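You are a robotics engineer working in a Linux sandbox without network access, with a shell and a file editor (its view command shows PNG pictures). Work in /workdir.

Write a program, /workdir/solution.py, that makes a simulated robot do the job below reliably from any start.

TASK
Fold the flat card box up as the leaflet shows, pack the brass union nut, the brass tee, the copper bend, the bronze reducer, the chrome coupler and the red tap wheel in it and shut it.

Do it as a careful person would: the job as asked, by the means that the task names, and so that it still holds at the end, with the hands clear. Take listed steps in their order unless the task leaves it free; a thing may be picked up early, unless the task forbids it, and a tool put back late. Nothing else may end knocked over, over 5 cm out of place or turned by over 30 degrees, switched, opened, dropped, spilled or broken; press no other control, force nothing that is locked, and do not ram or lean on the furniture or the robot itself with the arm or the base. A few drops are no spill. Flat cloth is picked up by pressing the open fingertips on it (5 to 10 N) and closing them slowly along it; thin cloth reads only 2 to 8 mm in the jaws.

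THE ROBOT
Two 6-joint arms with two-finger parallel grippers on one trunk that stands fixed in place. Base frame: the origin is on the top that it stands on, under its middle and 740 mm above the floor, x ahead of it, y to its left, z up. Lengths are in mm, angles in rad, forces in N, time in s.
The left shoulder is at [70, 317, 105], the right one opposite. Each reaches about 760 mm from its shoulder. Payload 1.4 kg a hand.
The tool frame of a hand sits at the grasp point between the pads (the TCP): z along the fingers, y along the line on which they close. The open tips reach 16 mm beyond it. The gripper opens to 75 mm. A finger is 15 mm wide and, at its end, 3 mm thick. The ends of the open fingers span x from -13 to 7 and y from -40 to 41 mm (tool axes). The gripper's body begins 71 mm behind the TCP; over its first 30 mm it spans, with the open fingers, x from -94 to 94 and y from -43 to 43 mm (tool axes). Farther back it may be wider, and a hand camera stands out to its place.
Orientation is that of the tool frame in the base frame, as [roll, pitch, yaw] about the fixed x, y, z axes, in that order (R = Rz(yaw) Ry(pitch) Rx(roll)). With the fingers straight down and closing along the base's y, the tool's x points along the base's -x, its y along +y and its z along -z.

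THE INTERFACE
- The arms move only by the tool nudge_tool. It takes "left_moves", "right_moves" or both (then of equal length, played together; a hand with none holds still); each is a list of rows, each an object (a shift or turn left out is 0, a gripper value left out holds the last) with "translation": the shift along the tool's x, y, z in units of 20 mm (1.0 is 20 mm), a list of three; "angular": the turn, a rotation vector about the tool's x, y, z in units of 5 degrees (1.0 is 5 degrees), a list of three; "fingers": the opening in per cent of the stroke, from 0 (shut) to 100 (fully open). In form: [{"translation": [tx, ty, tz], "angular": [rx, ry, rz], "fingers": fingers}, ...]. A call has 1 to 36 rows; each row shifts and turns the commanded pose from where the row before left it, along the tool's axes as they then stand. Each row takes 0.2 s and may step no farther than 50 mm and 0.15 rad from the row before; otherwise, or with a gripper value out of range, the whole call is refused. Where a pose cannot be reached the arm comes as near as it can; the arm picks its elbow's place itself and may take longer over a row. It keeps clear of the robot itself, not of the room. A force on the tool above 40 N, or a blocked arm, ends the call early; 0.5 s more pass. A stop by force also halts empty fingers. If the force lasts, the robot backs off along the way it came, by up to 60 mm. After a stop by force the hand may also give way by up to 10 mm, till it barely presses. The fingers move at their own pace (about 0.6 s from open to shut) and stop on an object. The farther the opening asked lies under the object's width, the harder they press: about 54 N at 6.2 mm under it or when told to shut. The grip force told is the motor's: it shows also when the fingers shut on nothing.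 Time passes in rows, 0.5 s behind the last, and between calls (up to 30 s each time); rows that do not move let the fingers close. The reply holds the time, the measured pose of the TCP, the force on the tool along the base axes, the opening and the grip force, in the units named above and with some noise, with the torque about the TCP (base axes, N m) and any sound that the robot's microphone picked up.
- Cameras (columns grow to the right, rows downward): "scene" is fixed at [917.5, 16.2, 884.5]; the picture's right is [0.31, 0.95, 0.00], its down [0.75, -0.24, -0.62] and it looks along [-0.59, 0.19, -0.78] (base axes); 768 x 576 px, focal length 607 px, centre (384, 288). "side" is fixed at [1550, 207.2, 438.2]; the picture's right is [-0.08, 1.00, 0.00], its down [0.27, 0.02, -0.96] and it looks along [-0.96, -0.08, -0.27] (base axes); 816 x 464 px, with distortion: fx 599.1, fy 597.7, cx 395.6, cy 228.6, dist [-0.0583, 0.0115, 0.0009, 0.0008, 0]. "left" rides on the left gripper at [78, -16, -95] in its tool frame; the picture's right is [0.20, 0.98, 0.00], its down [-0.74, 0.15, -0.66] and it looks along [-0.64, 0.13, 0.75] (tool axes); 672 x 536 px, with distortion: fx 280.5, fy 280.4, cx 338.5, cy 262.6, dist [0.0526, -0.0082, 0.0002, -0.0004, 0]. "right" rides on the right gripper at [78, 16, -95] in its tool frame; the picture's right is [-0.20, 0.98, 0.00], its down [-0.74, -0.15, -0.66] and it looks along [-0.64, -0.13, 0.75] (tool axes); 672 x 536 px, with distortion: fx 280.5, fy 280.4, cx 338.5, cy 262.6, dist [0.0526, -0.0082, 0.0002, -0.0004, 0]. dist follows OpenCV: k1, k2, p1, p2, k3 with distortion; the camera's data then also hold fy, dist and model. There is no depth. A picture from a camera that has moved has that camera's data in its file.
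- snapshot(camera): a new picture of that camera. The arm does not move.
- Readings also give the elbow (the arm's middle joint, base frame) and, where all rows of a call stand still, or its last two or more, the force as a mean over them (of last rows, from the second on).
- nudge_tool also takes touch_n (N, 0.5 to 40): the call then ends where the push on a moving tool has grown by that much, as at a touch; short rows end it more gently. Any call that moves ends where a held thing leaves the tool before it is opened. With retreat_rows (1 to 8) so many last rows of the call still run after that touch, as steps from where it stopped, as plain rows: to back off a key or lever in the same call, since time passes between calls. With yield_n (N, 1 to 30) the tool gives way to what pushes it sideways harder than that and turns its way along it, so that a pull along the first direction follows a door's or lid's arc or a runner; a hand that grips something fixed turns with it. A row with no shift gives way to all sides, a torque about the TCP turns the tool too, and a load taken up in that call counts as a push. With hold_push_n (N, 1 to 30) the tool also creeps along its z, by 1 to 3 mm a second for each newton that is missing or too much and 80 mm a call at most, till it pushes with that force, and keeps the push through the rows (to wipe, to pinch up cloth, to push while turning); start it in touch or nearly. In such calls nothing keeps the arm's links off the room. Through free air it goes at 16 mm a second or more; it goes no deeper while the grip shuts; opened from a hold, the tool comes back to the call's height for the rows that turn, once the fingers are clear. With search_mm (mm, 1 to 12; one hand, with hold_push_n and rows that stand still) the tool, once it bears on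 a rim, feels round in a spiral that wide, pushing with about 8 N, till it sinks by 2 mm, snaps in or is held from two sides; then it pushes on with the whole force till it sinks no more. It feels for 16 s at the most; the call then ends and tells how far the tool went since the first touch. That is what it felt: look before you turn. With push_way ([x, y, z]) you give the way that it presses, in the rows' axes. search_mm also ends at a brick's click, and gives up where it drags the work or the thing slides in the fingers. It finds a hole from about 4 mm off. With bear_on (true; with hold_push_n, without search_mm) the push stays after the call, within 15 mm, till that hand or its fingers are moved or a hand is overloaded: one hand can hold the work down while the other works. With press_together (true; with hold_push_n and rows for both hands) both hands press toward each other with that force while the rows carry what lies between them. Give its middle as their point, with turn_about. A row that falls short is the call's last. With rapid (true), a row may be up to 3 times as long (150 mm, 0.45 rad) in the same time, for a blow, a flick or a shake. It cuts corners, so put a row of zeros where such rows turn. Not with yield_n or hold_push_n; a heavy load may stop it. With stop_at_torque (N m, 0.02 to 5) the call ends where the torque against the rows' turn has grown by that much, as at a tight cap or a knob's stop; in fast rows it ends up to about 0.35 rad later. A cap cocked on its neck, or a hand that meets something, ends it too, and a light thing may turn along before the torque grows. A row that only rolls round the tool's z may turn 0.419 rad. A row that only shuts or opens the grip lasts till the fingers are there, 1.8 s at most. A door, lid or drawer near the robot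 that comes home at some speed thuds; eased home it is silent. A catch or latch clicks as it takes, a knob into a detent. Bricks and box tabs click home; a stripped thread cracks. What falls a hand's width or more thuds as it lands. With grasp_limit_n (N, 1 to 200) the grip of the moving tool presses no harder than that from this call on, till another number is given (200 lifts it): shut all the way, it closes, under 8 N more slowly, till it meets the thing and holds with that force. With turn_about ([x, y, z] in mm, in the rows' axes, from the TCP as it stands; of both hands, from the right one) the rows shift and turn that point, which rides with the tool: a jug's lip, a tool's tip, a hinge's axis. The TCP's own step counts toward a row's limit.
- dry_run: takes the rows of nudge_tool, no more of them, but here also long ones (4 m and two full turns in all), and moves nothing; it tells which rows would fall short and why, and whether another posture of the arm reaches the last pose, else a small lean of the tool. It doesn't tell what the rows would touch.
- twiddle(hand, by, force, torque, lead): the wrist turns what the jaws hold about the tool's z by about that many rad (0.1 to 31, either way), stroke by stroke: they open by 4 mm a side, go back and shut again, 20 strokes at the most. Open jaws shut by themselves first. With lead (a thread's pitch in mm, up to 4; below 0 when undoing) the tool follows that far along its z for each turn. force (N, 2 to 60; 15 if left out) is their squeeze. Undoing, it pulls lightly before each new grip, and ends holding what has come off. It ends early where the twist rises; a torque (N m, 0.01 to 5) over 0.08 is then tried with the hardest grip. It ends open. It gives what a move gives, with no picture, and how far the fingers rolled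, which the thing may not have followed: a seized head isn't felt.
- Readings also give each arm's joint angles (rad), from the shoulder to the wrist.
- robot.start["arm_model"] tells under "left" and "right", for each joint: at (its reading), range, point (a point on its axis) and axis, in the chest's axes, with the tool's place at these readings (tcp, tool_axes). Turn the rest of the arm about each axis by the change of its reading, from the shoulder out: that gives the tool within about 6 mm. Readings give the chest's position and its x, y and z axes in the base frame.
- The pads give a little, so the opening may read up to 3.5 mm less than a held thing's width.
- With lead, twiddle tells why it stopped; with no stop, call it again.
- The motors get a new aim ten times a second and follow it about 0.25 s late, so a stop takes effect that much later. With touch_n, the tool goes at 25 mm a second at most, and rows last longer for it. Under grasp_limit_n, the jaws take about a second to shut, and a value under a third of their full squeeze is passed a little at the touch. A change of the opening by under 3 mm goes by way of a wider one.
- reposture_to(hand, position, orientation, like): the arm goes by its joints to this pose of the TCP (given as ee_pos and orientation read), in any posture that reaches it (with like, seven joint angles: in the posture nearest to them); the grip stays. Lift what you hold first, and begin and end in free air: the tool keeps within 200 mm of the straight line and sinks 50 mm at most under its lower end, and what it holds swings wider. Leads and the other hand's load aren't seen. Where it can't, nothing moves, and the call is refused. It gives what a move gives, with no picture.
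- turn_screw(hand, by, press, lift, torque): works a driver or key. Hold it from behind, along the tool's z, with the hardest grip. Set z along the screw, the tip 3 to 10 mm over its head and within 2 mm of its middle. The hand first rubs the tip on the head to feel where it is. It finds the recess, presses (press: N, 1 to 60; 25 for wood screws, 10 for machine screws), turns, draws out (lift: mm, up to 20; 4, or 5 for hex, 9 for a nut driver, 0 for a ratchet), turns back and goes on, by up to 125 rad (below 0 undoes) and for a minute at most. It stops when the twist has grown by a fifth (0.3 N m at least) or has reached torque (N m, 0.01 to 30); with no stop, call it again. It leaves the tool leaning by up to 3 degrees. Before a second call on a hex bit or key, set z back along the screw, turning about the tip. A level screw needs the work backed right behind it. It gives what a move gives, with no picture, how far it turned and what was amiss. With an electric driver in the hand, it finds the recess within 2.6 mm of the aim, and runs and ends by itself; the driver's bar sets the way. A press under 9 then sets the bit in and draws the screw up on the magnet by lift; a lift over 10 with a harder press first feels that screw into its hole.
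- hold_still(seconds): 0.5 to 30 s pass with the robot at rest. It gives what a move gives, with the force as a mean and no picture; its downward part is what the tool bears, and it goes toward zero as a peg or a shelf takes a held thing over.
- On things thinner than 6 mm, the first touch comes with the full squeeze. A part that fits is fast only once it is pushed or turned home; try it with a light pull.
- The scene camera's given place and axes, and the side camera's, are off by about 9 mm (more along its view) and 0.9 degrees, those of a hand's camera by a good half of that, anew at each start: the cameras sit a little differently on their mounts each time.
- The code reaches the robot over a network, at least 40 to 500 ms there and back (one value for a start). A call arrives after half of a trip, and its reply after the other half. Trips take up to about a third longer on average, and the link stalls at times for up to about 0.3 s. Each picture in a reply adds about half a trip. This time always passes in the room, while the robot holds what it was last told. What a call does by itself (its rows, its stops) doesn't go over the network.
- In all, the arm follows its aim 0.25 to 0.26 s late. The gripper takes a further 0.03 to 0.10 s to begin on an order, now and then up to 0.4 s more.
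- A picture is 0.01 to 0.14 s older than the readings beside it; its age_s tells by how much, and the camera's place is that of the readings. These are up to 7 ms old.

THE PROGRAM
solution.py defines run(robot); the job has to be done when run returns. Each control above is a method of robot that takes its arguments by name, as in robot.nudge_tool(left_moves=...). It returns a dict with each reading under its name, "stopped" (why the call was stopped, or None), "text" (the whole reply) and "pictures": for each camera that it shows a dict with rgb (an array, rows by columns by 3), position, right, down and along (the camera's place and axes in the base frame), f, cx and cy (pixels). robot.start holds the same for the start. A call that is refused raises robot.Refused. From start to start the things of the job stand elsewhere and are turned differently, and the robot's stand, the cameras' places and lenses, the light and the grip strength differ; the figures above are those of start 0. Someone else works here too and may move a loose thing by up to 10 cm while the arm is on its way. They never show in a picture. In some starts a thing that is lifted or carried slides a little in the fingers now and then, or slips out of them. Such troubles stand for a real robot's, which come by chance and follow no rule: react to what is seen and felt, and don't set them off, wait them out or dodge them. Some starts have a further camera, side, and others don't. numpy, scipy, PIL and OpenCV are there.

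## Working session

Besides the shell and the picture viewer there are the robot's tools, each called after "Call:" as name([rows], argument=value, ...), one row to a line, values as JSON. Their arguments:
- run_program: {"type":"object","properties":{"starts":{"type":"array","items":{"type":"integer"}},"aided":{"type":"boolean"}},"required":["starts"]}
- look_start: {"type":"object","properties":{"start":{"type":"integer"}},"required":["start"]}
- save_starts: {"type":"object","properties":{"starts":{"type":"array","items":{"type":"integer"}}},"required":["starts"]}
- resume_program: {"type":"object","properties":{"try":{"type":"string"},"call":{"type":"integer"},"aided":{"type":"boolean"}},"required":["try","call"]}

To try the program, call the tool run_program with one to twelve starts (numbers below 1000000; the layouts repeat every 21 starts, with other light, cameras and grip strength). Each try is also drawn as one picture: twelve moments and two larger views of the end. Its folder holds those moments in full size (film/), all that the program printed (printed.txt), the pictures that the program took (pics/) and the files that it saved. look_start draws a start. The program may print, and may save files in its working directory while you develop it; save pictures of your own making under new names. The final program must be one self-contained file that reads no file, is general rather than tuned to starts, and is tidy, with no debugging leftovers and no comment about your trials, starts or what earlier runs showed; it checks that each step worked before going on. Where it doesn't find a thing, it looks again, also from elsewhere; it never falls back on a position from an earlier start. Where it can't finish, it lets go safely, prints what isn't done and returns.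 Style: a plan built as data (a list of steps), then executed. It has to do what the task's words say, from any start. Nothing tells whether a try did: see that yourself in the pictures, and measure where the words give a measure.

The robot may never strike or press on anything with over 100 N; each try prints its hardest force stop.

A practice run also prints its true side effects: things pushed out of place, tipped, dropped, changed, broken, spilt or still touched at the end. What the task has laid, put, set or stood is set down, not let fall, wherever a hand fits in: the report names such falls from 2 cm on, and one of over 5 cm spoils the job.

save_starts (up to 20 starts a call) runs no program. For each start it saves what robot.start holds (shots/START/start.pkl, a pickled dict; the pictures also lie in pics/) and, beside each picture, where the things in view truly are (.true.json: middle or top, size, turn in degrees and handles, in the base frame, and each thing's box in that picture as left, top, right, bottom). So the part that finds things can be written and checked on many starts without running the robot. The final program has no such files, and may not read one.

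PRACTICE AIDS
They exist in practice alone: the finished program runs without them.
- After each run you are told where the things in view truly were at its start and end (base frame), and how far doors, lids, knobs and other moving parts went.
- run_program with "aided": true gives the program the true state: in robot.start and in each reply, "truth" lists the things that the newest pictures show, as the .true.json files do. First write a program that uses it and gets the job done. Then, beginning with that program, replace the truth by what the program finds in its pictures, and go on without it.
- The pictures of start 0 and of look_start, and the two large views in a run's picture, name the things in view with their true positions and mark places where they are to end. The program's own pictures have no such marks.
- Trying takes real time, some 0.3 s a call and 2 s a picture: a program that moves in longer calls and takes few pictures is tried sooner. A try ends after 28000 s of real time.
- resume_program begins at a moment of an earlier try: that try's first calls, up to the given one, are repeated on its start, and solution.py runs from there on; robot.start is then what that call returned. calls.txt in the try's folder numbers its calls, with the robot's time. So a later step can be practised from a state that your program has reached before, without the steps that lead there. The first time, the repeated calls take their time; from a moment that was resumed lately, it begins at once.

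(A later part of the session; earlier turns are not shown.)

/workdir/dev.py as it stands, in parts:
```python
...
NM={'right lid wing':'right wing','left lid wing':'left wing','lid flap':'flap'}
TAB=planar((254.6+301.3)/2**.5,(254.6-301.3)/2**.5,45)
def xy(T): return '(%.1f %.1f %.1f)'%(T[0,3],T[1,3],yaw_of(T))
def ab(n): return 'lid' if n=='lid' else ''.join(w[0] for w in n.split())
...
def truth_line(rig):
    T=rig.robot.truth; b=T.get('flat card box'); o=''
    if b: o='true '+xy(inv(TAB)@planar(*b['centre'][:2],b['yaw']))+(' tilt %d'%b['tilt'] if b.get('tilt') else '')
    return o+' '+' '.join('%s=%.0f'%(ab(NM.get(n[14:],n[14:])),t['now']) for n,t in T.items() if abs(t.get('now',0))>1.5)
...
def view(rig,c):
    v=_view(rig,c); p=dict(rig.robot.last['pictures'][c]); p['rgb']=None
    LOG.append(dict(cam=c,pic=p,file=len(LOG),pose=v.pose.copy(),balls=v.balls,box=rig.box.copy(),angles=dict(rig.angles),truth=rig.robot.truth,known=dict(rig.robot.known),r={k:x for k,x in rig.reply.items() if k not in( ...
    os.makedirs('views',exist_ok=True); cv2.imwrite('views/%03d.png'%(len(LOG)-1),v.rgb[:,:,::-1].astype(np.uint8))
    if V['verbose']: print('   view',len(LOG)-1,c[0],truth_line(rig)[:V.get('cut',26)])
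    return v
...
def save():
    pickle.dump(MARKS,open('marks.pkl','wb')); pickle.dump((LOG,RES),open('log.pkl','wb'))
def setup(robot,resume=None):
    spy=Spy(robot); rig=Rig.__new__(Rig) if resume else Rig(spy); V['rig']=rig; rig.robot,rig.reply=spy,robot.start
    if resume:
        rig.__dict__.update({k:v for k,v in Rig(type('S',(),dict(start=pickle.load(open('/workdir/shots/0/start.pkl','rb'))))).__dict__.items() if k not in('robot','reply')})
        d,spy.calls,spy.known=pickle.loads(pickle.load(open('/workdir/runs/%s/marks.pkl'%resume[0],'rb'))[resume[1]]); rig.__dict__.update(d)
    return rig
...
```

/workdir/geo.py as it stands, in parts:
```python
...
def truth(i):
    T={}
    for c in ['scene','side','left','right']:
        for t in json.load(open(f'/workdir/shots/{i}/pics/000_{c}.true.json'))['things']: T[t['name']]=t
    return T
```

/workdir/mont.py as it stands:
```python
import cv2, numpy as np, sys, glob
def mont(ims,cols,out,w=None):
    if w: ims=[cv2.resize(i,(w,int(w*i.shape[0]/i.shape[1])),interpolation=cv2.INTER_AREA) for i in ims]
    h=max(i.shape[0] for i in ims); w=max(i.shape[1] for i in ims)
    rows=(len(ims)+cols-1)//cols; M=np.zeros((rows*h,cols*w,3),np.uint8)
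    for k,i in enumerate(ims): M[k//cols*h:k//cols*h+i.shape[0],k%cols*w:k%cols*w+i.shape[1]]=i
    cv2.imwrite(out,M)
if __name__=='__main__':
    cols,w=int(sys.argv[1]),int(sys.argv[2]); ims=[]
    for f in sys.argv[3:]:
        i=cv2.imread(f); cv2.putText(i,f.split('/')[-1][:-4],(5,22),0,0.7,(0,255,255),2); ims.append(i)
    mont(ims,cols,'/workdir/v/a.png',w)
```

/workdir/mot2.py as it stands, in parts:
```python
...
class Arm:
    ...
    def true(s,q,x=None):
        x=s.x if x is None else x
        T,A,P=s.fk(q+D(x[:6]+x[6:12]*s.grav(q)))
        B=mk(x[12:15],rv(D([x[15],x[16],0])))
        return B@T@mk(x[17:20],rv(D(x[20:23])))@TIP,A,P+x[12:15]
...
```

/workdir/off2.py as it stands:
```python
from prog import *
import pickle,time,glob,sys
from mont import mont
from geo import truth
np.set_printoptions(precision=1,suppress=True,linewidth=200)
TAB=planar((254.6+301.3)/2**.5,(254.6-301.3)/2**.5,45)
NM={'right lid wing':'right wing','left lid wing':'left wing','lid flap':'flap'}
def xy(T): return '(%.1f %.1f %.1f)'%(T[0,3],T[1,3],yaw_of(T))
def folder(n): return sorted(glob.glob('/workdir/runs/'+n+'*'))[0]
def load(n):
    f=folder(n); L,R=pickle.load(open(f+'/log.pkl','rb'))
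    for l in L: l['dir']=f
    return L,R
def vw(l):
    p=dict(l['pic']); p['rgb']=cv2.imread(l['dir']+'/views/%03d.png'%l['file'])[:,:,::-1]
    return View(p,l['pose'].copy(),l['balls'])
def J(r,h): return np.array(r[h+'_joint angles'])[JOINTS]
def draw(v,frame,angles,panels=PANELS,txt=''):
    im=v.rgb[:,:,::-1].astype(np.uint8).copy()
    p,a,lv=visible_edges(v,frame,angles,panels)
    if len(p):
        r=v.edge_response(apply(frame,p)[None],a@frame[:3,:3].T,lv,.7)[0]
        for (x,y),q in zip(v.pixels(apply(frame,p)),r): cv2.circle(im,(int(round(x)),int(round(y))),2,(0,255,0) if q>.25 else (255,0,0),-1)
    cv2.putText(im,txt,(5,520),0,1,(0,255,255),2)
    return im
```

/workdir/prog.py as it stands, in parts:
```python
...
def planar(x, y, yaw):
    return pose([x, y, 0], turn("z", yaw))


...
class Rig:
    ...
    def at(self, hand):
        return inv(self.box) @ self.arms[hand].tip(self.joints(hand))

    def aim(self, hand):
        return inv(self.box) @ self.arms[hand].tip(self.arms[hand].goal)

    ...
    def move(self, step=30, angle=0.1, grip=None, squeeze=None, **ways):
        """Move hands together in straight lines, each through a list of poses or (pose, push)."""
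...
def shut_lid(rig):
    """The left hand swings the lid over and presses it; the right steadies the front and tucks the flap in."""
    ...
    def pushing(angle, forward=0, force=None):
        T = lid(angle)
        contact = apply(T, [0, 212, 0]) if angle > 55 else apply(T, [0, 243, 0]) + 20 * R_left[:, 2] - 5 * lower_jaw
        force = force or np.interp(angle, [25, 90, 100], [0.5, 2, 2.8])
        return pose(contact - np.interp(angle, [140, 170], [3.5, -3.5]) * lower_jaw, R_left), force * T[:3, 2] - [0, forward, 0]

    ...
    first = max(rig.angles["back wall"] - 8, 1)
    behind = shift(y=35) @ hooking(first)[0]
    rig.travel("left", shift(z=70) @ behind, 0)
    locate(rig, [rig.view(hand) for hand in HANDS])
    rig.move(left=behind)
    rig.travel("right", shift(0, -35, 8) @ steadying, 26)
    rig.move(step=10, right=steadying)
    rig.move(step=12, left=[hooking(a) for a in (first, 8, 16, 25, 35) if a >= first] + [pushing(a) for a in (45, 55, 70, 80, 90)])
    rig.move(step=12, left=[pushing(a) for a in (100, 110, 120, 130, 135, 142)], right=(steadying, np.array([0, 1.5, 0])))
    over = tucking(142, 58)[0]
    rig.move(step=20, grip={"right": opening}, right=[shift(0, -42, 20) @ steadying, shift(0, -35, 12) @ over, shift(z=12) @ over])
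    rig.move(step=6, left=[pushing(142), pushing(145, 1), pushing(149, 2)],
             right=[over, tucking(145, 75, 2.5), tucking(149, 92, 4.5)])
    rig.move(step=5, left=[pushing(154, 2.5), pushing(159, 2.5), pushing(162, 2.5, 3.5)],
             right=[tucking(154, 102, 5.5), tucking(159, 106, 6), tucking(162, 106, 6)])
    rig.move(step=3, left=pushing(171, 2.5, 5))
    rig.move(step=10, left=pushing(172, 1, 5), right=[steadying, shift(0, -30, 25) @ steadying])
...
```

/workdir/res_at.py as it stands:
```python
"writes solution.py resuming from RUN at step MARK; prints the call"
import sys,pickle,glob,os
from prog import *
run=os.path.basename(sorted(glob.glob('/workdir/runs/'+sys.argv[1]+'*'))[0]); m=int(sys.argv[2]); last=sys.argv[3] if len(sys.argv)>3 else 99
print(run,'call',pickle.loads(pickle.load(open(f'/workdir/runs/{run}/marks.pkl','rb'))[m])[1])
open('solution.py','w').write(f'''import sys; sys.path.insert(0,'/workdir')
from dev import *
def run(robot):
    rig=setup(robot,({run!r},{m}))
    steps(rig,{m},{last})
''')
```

```bash
cd /workdir && head -30 runs/065_start12/printed.txt; cat res.py; python3 res.py 065 357 384; ls runs/065_start12/film
```

```text
   view 0 l true (-65.8 53.1 -1.0) iw=
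   view 1 s true (-65.8 53.1 -1.0) iw=
     find_box (-67.7 54.8 -1.8) q0.26 0.1s
     find_box (-67.5 54.5 -1.6) q0.26 0.6s
     find_angle back wall 40 q0.52 0.5s
  CHECK True bw 40/None
STEP 16 fold in the right wing call 295 t 550 real 5
   view 2 l true (-67.2 53.1 -0.0) iw=
   view 3 s true (-67.2 53.1 -0.0) iw=
     find_box (-68.1 58.3 -2.2) q0.22 0.1s
     find_box (-68.5 58.3 -2.2) q0.22 0.6s
     find_angle back wall 32 q0.49 0.5s
     find_angle right wing 80 q0.42 0.1s
  CHECK True bw 32/None rw 80/80.0
STEP 17 fold in the left wing call 305 t 572 real 40
   view 4 l true (-53.8 41.1 -41.0) iw
   view 5 r true (-53.8 41.1 -41.0) iw
     find_box (-53.5 41.0 -41.2) q0.29 0.1s
     find_box (-53.7 41.2 -41.4) q0.29 0.5s
   view 6 l true (-53.1 40.4 -42.0) iw
   view 7 s true (-53.1 40.4 -42.0) iw
     find_box (-51.3 42.5 -41.9) q0.32 0.1s
     find_box (-51.3 42.5 -41.8) q0.32 0.8s
     find_angle back wall 32 q0.59 0.5s
     find_angle left wing 76 q0.54 0.1s
  CHECK True bw 32/None lw 76/79.5
STEP 18 fold in the flap call 318 t 601 real 97
   view 8 l true (-58.0 52.4 -0.0) iw=
   view 9 r true (-58.0 52.4 -0.0) iw=
     find_box (-61.7 53.3 -0.5) q0.29 0.1s
from off2 import *
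L,R=load(sys.argv[1]); lo,hi=int(sys.argv[2]),int(sys.argv[3])
for r in R:
    if lo<=r['call']<=hi: print(r['call'],r['step'],r['h'][0],'t%.0f'%r['t'],'aim',r['aim'][:3,3],'off',r['at'][:3,3]-r['aim'][:3,3],'push',r['push'],'F',-r['F'],'w%.1f'%r['w'])
357 22 l t692 aim [362.4 283.6 169.9] off [-1.7  1.  -0.6] push [0. 0. 0.] F [ 3.6 -0.3  2.4] w61.9
358 22 r t696 aim [-62.5  26.   12. ] off [-3.  -1.7 -1.6] push [ 0.  0. -5.] F [-2.7  1.8 -4.7] w8.7
361 22 r t698 aim [-14.3 -65.8  12. ] off [-0.  -2.3 -1.7] push [0. 0. 0.] F [-1.3 -1.3  0.5] w31.6
362 22 r t699 aim [-14.4 -65.8  81.9] off [ 1.4 -1.2  1.8] push [0. 0. 0.] F [0.6 0.8 0.8] w31.6
363 22 l t702 aim [ -0.1 259.3 118.6] off [-2.6 -0.9  0.2] push [0. 0. 0.] F [-2.7 -2.1 -0.5] w0.0
366 22 l t704 aim [ -0.  259.3  48.6] off [-3.6 -1.1 -1.3] push [0. 0. 0.] F [ 1.7  0.1 -0.2] w0.0
367 22 r t707 aim [ -0.  -96.4  57.1] off [-1.7  1.6 -3.2] push [0. 0. 0.] F [-0.1  0.6 -2. ] w25.7
368 22 r t709 aim [ -0.  -61.4  49.1] off [-4.7 -0.7 -5.4] push [0. 0. 0.] F [ 1.   1.3 -0.5] w25.7
369 22 l t715 aim [ -0.1  73.4 142.8] off [ 0.2 -4.2  2.2] push [-0. -2.  0.] F [ 0.4 -2.8  0.6] w0.0
370 22 l t718 aim [ -0.1  -4.9 106.5] off [-2.3 15.2 17.1] push [-0.  -1.7 -2.2] F [  0.  -13.7 -15. ] w0.0
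370 22 r t718 aim [ -0.  -61.4  49.1] off [  0.9 -13.2 -13.1] push [0.  1.5 0. ] F [-0.5  6.9  3.8] w26.4
371 22 r t720 aim [ -0.  -67.6 120.2] off [ -3.4 -27.4 -23.8] push [0. 0. 0.] F [ 1.2 11.4  0.7] w20.1
372 22 l t723 aim [ -0.1 -13.2  97.6] off [-10.4  40.8 -23.9] push [-0.  -3.4 -2.4] F [ -1.9 -10.3  -3.5] w0.0
372 22 r t723 aim [ -0.  -64.5  79.7] off [ -7.5 -29.8 -34.5] push [ 0.   3.9 -2.2] F [-0.6 11.2  0.7] w20.2
373 22 l t726 aim [ -0.  -25.4  79. ] off [-13.2  63.8 -30.8] push [-0.  -3.6 -3.3] F [ -0.9 -16.8  -8. ] w0.0
373 22 r t726 aim [ -0.  -64.1  49.1] off [ -8.5 -22.9  -8.4] push [ 0.   6.  -0.2] F [ -0.4  21.2 -12.7] w20.1
374 22 l t728 aim [ -0.  -30.8  65. ] off [-14.   68.7 -17.5] push [-0.  -3.3 -4.9] F [ -1.8 -19.9 -17.7] w0.0
375 22 l t730 aim [ -0.  -31.1  63.3] off [-11.9  46.9 -16.7] push [-0.  -1.7 -5. ] F [  0.3 -11.7  -9.5] w0.0
375 22 r t730 aim [ -0.  -91.4  74.1] off [ -3.2 -21.1 -19.4] push [0. 0. 0.] F [0.8 7.  3.4] w19.9
376 22 l t732 aim [ -0.  -32.3  49.7] off [-12.9  47.4  -4.6] push [-0. -2. -9.] F [ -1.7 -14.6 -24.3] w0.0
378 22 l t739 aim [ -0.1 -32.3 139.6] off [-0.3 15.9  1.3] push [0. 0. 0.] F [-0.  -4.5 -1.7] w0.0
381 22 l t745 aim [175.3 213.7 144.4] off [-0.1 -0.2 -0.2] push [0. 0. 0.] F [2.1 0.2 0.7] w0.0
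383 22 l t748 aim [169.9 110.  109.9] off [ 1.3 -2.3  1.9] push [0. 0. 0.] F [ 3.  -2.4  1.5] w0.0
00_447s.png
01_471s.png
02_497s.png
03_551s.png
04_573s.png
05_602s.png
06_631s.png
07_649s.png
08_667s.png
09_726s.png
10_739s.png
11_749s.png
```

View /workdir/runs/065_start12/film.png

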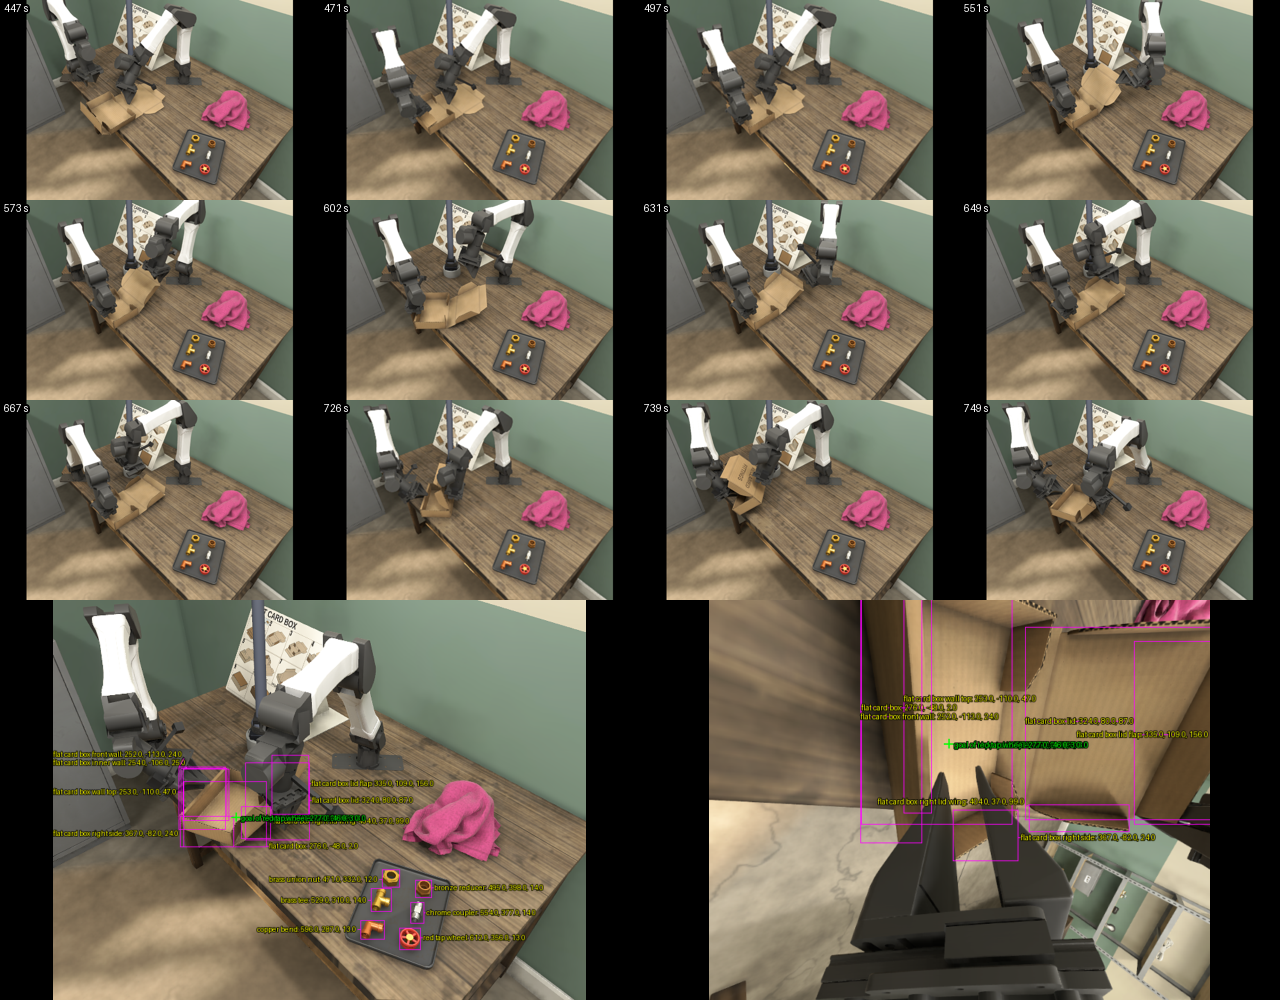

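```bash
cd /workdir && python3 - <<'E'
import cv2
from mont import mont
ims=[cv2.imread('runs/065_start12/film/'+f) for f in ('09_726s.png','10_739s.png')]
print(ims[0].shape)
ims=[cv2.resize(i[80:480,60:560],None,fx=1.6,fy=1.6) for i in ims]+[cv2.imread('runs/065_start12/views/%03d.png'%k) for k in (20,21)]
mont(ims,2,'v/a.png',800)
E
sed -n 221,260p ex.py
```

```text
(400, 640, 3)

def shut(g,X=0):
    RL=lean(0,-90,30); j=np.array([0,-np.cos(D(30)),np.sin(D(30))]); f=RL[:,2]
    RR=lean(0,90,45); k=np.array([0,.707,.707]); w=19
    def L(A,r=98,F=None,Fy=0):
        T=poses(dict(bw=min(A,90),lid=max(A-90,0)))['lid']; n=T[:3,2]
        C=(T@[X,113.9+r,0,1])[:3] if A>55 else (T@[X,243,0,1])[:3]+20*f-5*j
        if F is None: F=np.interp(A,[25,90,100],[.5,2,275/r])
        return mk(C-np.interp(A,[140,170],[3.5,-3.5])*j,RL),n*F+[0,Fy,0]
    def R(th,ph,F=0,r=28):
        T=poses(dict(bw=90,lid=90-th,lf=ph))['lf']
        return mk((T@[X,241.9+r,0,1])[:3]-(w/2+3)*k,RR),T[:3,2]*F
    def show(t):
        print(t); g.dj('left'); g.dj('right'); g.snap('right')
    STOP=mk(np.array([X,-70.7,40])+w/2*k,RR)
    def W(A,back=0):
        R=lean(0,-90,np.interp(A,[0,25],[52,45])); E=(poses(dict(bw=A))['lid']@[X,243,0,1])[:3]+np.interp(A,[0,25],[0,20])*R[:,2]
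        return mk(E+[0,3+back,0 if A else 4],R),np.array([0,-.5,.3])*(back==0)
    g.go(left=[mk([0,120,110],hand(-50,20)),mk([0,0,80])@W(0,35)[0],W(0,35)[0]],grip=dict(left=0))
    g.joint(right=mk([0,-30,20])@STOP,grip=dict(right=w)); g.go(right=STOP,step=10)
    g.go(left=[W(0),W(8),W(16),W(25),W(35)]+[L(A) for A in (45,55,70,80,90)],step=12); show(90)
    g.go(left=[L(A) for A in (100,110,120,130,135,142)],right=(STOP,[0,1.5,0]),step=12); show(142); g.mark('sw')
    g.go(right=[mk([0,-42,20])@STOP,mk([0,-35,12])@R(38,58)[0],mk([0,0,12])@R(38,58)[0]],step=20); show('over')
    g.go(right=[R(38,58),R(35,75,2.5),R(31,92,4.5)],left=[L(142),L(145,Fy=-1),L(149,Fy=-2)],step=6); show('92')
    g.go(right=[R(26,102,5.5),R(21,106,6),R(18,106,6)],left=[L(154,Fy=-2.5),L(159,Fy=-2.5),L(162,F=3.5,Fy=-2.5)],step=5); show('entry'); g.mark('en')
    g.go(left=L(171,F=5,Fy=-2.5),step=3); show('in')
    g.go(right=[STOP,mk([0,-30,25])@STOP],left=L(172,F=5,Fy=-1),step=10); show('free')
    g.go(left=L(180,F=15,Fy=-2),step=3); show('down'); g.wait(4); show('press'); g.mark('sh')
    release(g,'left',90); show('let go'); g.wait(5); show('later'); g.snap('left')

def tipback(g,a): g.go(right=(about([0,70.4,0],rot('x',-a))@HOLD,[0,0,-3]),step=12,turn=.08)
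def sweep(g,k,d=48,gap=19,ln=20):
    way,head,hinge={'rw':(0,-90,(91.8,185)),'lw':(180,-90,(-91.8,185)),'lf':(90,0,(0,241.9))}[k]
    o=np.array([np.cos(D(way)),np.sin(D(way)),0]); j=o*np.cos(D(ln))+[0,0,np.sin(D(ln))]; R=lean(head,way,ln)
    P=lambda w,z=4.2:mk(np.array([*hinge,z])-d*o+j*w/2,R)
    g.joint(left=P(75,105),grip=dict(left=75)); g.snap('left')
    g.go(left=[P(75,15),P(75),(P(75),[0,0,-15])],step=15); g.dj('left')
    g.go(left=(P(gap),[0,0,-17]),grip=dict(left=(75,gap)),step=3.5); g.wait(1.5); g.dj('left'); g.tell(); g.snap('left')
    g.go(left=(P(65),[0,0,-10]),grip=dict(left=(gap,65)),step=5); g.go(left=[P(65),P(65,90)]); g.snap('left')
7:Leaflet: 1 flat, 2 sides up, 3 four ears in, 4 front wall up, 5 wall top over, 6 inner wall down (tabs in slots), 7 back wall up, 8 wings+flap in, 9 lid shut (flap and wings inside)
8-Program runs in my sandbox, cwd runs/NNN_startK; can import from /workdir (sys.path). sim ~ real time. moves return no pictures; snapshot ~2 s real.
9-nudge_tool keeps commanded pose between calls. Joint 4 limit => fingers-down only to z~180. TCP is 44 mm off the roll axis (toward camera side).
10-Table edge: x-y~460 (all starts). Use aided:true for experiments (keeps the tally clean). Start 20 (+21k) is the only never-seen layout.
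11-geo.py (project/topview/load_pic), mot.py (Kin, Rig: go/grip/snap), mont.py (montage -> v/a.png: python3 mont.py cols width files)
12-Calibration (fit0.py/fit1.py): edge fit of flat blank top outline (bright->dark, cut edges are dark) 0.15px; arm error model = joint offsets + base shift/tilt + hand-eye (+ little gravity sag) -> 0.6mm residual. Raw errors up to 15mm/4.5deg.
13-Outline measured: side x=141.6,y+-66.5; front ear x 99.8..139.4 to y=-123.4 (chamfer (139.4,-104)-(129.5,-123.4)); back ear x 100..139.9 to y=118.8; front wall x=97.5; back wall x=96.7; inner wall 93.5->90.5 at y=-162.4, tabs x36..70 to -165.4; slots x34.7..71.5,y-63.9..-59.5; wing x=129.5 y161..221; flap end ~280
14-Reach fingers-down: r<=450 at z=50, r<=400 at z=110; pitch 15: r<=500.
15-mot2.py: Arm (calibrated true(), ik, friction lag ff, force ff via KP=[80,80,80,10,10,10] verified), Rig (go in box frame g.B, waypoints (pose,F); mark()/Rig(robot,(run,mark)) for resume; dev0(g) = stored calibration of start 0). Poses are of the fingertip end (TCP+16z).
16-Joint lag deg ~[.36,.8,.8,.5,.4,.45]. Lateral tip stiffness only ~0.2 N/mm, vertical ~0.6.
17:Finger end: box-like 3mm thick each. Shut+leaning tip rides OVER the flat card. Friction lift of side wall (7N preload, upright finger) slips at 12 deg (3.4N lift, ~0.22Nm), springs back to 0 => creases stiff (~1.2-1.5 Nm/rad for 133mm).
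18-Table edge (start 0, measured): (x-y)/1.414=301.3. Table frame: u=(x+y)/1.414-254.6, v=301.3-(x-y)/1.414: left base (0,471), right base (-424,47), pole (-255,301), tray ~(325,150)
--
46:Run 041: wings 91/94 enter fine; astride L fails (rear tip lands on lid) -> shut jaws only. Tuck needs 4.5N, box does not slide. marks 041 pk306
47:Run 042: SHUT WORKS and stays (lid 95, lf 83, bw 88.7; pressed 13N => lid sinks 4deg below level). marks 042 sw314 en320 sh328
48-## real program (src/*.py -> python3 build.py -> prog.py; dev.py = harness, solution.py imports dev while developing)
49-e1/e2/e3.py = offline tests of calibration / box pose / angles (v/arms0.pkl). find_camera robust (CEM), angles +-5deg.
50-Run 045: two-hand drag works (80% shift, 60% turn). s8.py = placement search (trays as near as u=94). Tipping the box back collides the arms => press wings flat, then lift lid again. res.py RUN lo hi prints aims/offsets.
51-Run 051: lock/lift/wings/flap/press work. After ANY stop `told` is off (13mm/3deg) -> zero-length reposture_to resyncs exactly (run 052). Leaflet: u<-167, v 363..540, z 0..235; wall v~690: keep shoulder > -40deg.
52-Run 056: ears get dragged to 115 by the inner wall; press, RELAX (3N, 1s), press again => ears spring back to 90 and inner wall folds with 14N. Pad friction ~2 (tip jams if jaws close on a level panel). After release tab springs 3mm past the slot.
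53-Run 063: lock = press with jaws closing under grasp_limit 14 (tip follows arc; no jam), un-lean with jaws loose, full close; then pinch high + push 26N drags tabs in (clicks), top press seats (wt 90).
```

View /workdir/v/a.png

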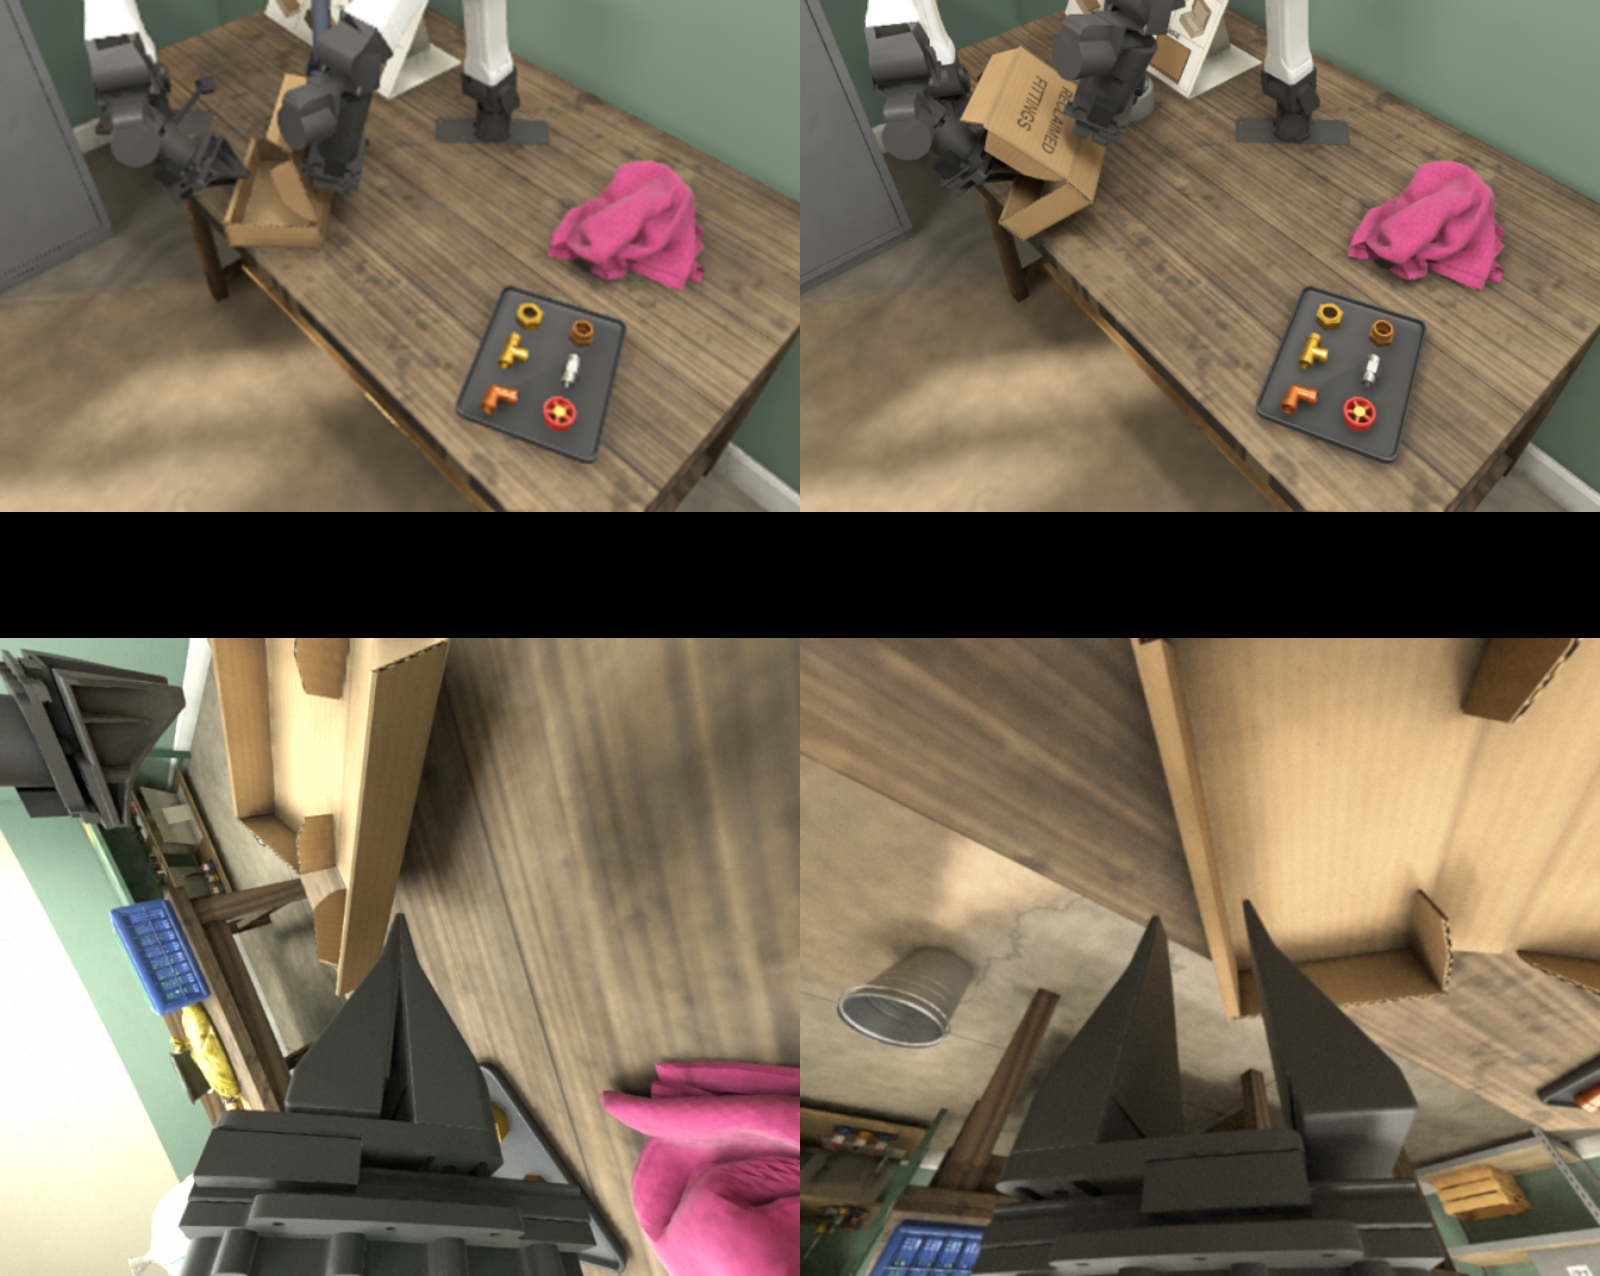

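```bash
cd /workdir && python3 res_at.py 065 22 && cat > solution.py <<'E'
import sys; sys.path.insert(0,'/workdir')
from dev import *
import inspect
def pk(rig,tag):
    K={}
    for c in ('right','scene','left'):
        rig.view(c); K.update({NM.get(n[14:],n[14:]):t['now'] for n,t in rig.robot.truth.items() if 'now' in t})
    b=rig.robot.known.get('flat card box')
    print('PK',tag,'L',rig.at('left')[:3,3],(rig.at('left')-rig.aim('left'))[:3,3],'R',(rig.at('right')-rig.aim('right'))[:3,3],xy(inv(TAB)@planar(*b['centre'][:2],b['yaw'])),b.get('tilt'),' '.join('%s=%.0f'%(ab(n),a) for n,a in K.items()))
def run(robot):
    rig=setup(robot,('065_start12',22)); V['verbose']=False
    s=inspect.getsource(prog.shut_lid); s=s[:s.index("    rig.move(step=12, left=[pushing(a) for a in (100")]
    s+='''    pk(rig,90)
    for a in (100,110,120,130,142):
        rig.move(step=12, left=pushing(a), right=(steadying, np.array([0, 1.5, 0]))); pk(rig,a)
'''
    prog.pk=pk; exec(s,prog.__dict__); prog.shut_lid(rig); save()
E
```

```text
065_start12 call 356
```

Call:
resume_program(try="065_start12", call=356, aided=true)

```text
start 12: the program ran to its end; ended at 727 s after 36 calls; force stops 0; side effects: carton front is still touched; carton back is still touched; picture: runs/066_start12/film.png
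truly, at the start (base frame, mm): flat card box middle [245.0, 79.0, 2.0], turned 12.0 degrees; brass union nut middle [471.0, 332.0, 12.0], turned -20.0 degrees; flat card box inside top [245.0, 81.0, 3.0], turned 12.0 degrees; brass tee middle [529.0, 310.0, 14.0], turned -20.0 degrees; copper bend middle [596.0, 287.0, 13.0], turned -20.0 degrees; bronze reducer middle [495.0, 398.0, 14.0], turned -20.0 degrees; chrome coupler middle [554.0, 377.0, 14.0], turned -20.0 degrees; red tap wheel middle [612.0, 356.0, 13.0], turned -20.0 degrees; pink t-shirt middle [312.0, 496.0, 31.0], its own corners (two of the hem, then the upper outer ends) [[379.0, 426.0, 2.0], [313.0, 468.0, 1.0], [385.0, 569.0, 1.0], [317.0, 393.0, 3.0]], the middle of its top edge [300.0, 590.0, 2.0], 18% lying open; flat card box inner wall middle [276.0, -61.0, 2.0], turned to 0.0 degrees (shut 90.0, open 0.0); flat card box wall top middle [271.0, -36.0, 2.0], turned to -0.0 degrees (shut 90.0, open 0.0); flat card box lid flap middle [190.0, 333.0, 2.0], turned to 0.0 degrees (shut 90.0, open 0.0); flat card box right front ear middle [382.0, 12.0, 2.0], turned to -0.0 degrees (shut 90.0, open 0.0); flat card box front wall middle [265.0, -11.0, 2.0], turned to -0.0 degrees (shut 90.0, open 0.0); flat card box left front ear middle [149.0, -39.0, 2.0], turned to -0.0 degrees (shut 90.0, open 0.0); flat card box right lid wing middle [313.0, 279.0, 2.0], turned to 0.0 degrees (shut 90.0, open 0.0)
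truly, at the end (base frame, mm): flat card box middle [263.0, -13.0, 45.0], turned 1.0 degrees; brass union nut middle [471.0, 332.0, 12.0], turned -20.0 degrees; flat card box inside top [263.0, -12.0, 47.0], turned 1.0 degrees; brass tee middle [529.0, 310.0, 14.0], turned -20.0 degrees; copper bend middle [596.0, 287.0, 13.0], turned -20.0 degrees; bronze reducer middle [495.0, 398.0, 14.0], turned -20.0 degrees; chrome coupler middle [554.0, 377.0, 14.0], turned -20.0 degrees; red tap wheel middle [612.0, 356.0, 13.0], turned -20.0 degrees; flat card box wall top middle [264.0, -92.0, 38.0], turned to 88.3 degrees (shut 90.0, open 0.0); flat card box inner wall middle [263.0, -75.0, 23.0], turned to 90.7 degrees (shut 90.0, open 0.0); flat card box front wall middle [264.0, -80.0, 19.0], turned to 90.5 degrees (shut 90.0, open 0.0); flat card box back wall middle [263.0, 26.0, 106.0], turned to 91.6 degrees (shut 90.0, open 0.0); flat card box lid middle [263.0, -37.0, 165.0], turned to 7.6 degrees (shut 90.0, open 0.0); flat card box left back ear middle [188.0, 14.0, 96.0], turned to 119.0 degrees (shut 90.0, open 0.0); flat card box right back ear middle [337.0, 15.0, 96.0], turned to 119.0 degrees (shut 90.0, open 0.0); flat card box left side middle [166.0, -28.0, 62.0], turned to 89.1 degrees (shut 90.0, open 0.0)
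truly, parts that move: flat card box inner wall turns from 90 (shut) to 0 (open) degrees: 0 at the start, 0 to 91.4 on the way, 90.7 at the end; flat card box wall top turns from 90 (shut) to 0 (open) degrees: -0 at the start, -0 to 90.6 on the way, 88.3 at the end; flat card box lid flap turns from 90 (shut) to 0 (open) degrees: 0 at the start, 0 to 92.3 on the way, 51.4 at the end; flat card box right front ear turns from 90 (shut) to 0 (open) degrees: -0 at the start, -0 to 90 on the way, 89.6 at the end; flat card box front wall turns from 90 (shut) to 0 (open) degrees: -0 at the start, -0 to 90.5 on the way, 90.5 at the end; flat card box left front ear turns from 90 (shut) to 0 (open) degrees: -0 at the start, -0 to 90 on the way, 89.6 at the end; flat card box right lid wing turns from 90 (shut) to 0 (open) degrees: 0 at the start, 0 to 169.5 on the way, 96 at the end; flat card box left side turns from 90 (shut) to 0 (open) degrees: 89.3 at the start, 89.1 to 89.3 on the way, 89.1 at the end
PK 90 L [ -0.2  69.  143.9] [-0.1 -4.3  1.1] R [-3.4 -0.5 -5.7] (-65.1 117.5 -46.0) 35 wt=88 lid=9 iw=91 fw=89 bw=46 rfe=90 lw=94 lbe=98 rbe=98
PK 100 L [  0.2  50.3 144.9] [ 0.3 -6.   3.3] R [-2.  -1.6 -3.6] (-65.8 115.3 -46.0) 40 wt=88 iw=91 fw=89 bw=58 lid=8 lbe=98 rbe=98 lw=94
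PK 110 L [ -0.8  35.8 140. ] [-0.8 -4.   2.6] R [-0.7 -1.8 -3.5] (-65.8 115.3 -46.0) 40 wt=88 iw=91 fw=89 bw=77 lid=8 lbe=98 rbe=98 lw=94
PK 120 L [ -1.1  21.8 133.1] [-1.  -2.3  2.7] R [-1.7 -4.4 -5.4] (-69.3 113.2 -46.0) 41 wt=88 iw=91 fw=90 bw=91 lid=8 lbe=98 rbe=98 ls=89
PK 130 L [ -3.1  17.3 122.2] [-3.1  7.3  1.3] R [ -0.7 -11.6 -11.8] (-75.0 107.6 -45.0) 38 wt=88 iw=91 fw=90 bw=91 lid=8 lbe=101 rbe=101 ls=89
PK 142 L [ -5.2  13.1 121.6] [-5.2 18.  15.1] R [  0.2 -13.6 -12.3] (-77.8 106.1 -44.0) 39 wt=88 iw=91 fw=90 bw=92 lid=8 lbe=119 rbe=119 ls=89
```

```bash
cd /workdir; ls runs/041*/pics | head -80 | tr '\n' ' '; ls shots/3/pics; python3 - <<'E'
import json,cv2,numpy as np
from mont import mont
ims=[]
for s in range(20):
    im=cv2.imread(f'shots/{s}/pics/000_scene.png'); T=json.load(open(f'shots/{s}/pics/000_scene.true.json'))
    if s==0: print(json.dumps(T)[:900])
    T=T if isinstance(T,list) else T['things']
    b=np.array([t['box'] for t in T if any(k in t['name'] for k in('brass','copper','bronze','chrome','wheel'))])
    c=((b[:,:2].min(0)+b[:,2:].max(0))/2).astype(int) if len(b) else np.array([384,288])
    p=cv2.copyMakeBorder(im,120,120,120,120,0)[c[1]+30:c[1]+210,c[0]+10:c[0]+230]
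    ims.append(cv2.putText(cv2.resize(p,None,fx=1.8,fy=1.8,interpolation=cv2.INTER_CUBIC),f'{s} n{len(b)}',(5,25),0,.8,(0,255,255),2))
mont(ims,5,'v/a.png',396)
E
```

```text
282_left.json 282_left.png 285_right.json 285_right.png 289_right.json 289_right.png 291_left.json 291_left.png 295_left.json 295_left.png 300_left.json 300_left.png 302_left.json 302_left.png 307_left.json 307_left.png 312_left.json 312_left.png 314_left.json 314_left.png 319_left.json 319_left.png 324_left.json 324_left.png 326_left.json 326_left.png 330_left.json 330_left.png 336_left.json 336_left.png 338_left.json 338_left.png 342_left.json 342_left.png 347_left.json 347_left.png 349_left.json 349_left.png 354_left.json 354_left.png 359_left.json 359_left.png 360_left.json 360_left.png 365_left.json 365_left.png 369_left.json 369_left.png 370_right.json 370_right.png 372_left.json 372_left.png 373_right.json 373_right.png 375_left.json 375_left.png 376_right.json 376_right.png 377_scene.json 377_scene.png 379_left.json 379_left.png 380_right.json 380_right.png 382_left.json 382_left.png 383_right.json 383_right.png 385_left.json 385_left.png 386_right.json 386_right.png 387_scene.json 387_scene.png 389_left.json 389_left.png 390_right.json 390_right.png 392_left.json 392_left.png 000_left.json
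000_left.png
000_left.true.json
000_right.json
000_right.png
000_right.true.json
000_scene.json
000_scene.png
000_scene.true.json
000_side.json
000_side.png
000_side.true.json
{"time_s": 0.0, "things": [{"name": "flat card box", "centre": [255.0, 144.0, 2.0], "size": [193.0, 138.0, 3.0], "yaw": 40.0, "tilt": 0, "foot_top_z": [0.0, 3.0], "box": [264, 263, 396, 362]}, {"name": "brass union nut", "centre": [527.0, 415.0, 12.0], "size": [36.0, 31.0, 15.0], "yaw": -96.0, "tilt": 0, "foot_top_z": [4.0, 19.0], "box": [524, 381, 546, 405]}, {"name": "flat card box inside", "top": [254.0, 145.0, 3.0], "size": [166.0, 101.0], "yaw": 40.0}, {"name": "brass tee", "centre": [520.0, 353.0, 14.0], "size": [44.0, 31.0, 19.0], "yaw": -96.0, "tilt": 0, "foot_top_z": [4.0, 23.0], "box": [482, 387, 512, 410]}, {"name": "copper bend", "centre": [514.0, 283.0, 13.0], "size": [36.0, 36.0, 19.0], "yaw": -96.0, "tilt": 6, "foot_top_z": [1.0, 26.0], "box": [443, 397, 472, 420]}, {"name": "bronze reducer", "centre": [597.0, 408.0, 14.0], "size": [33.0, 29.0, 20.0], "yaw": -96.0, "tilt":
```

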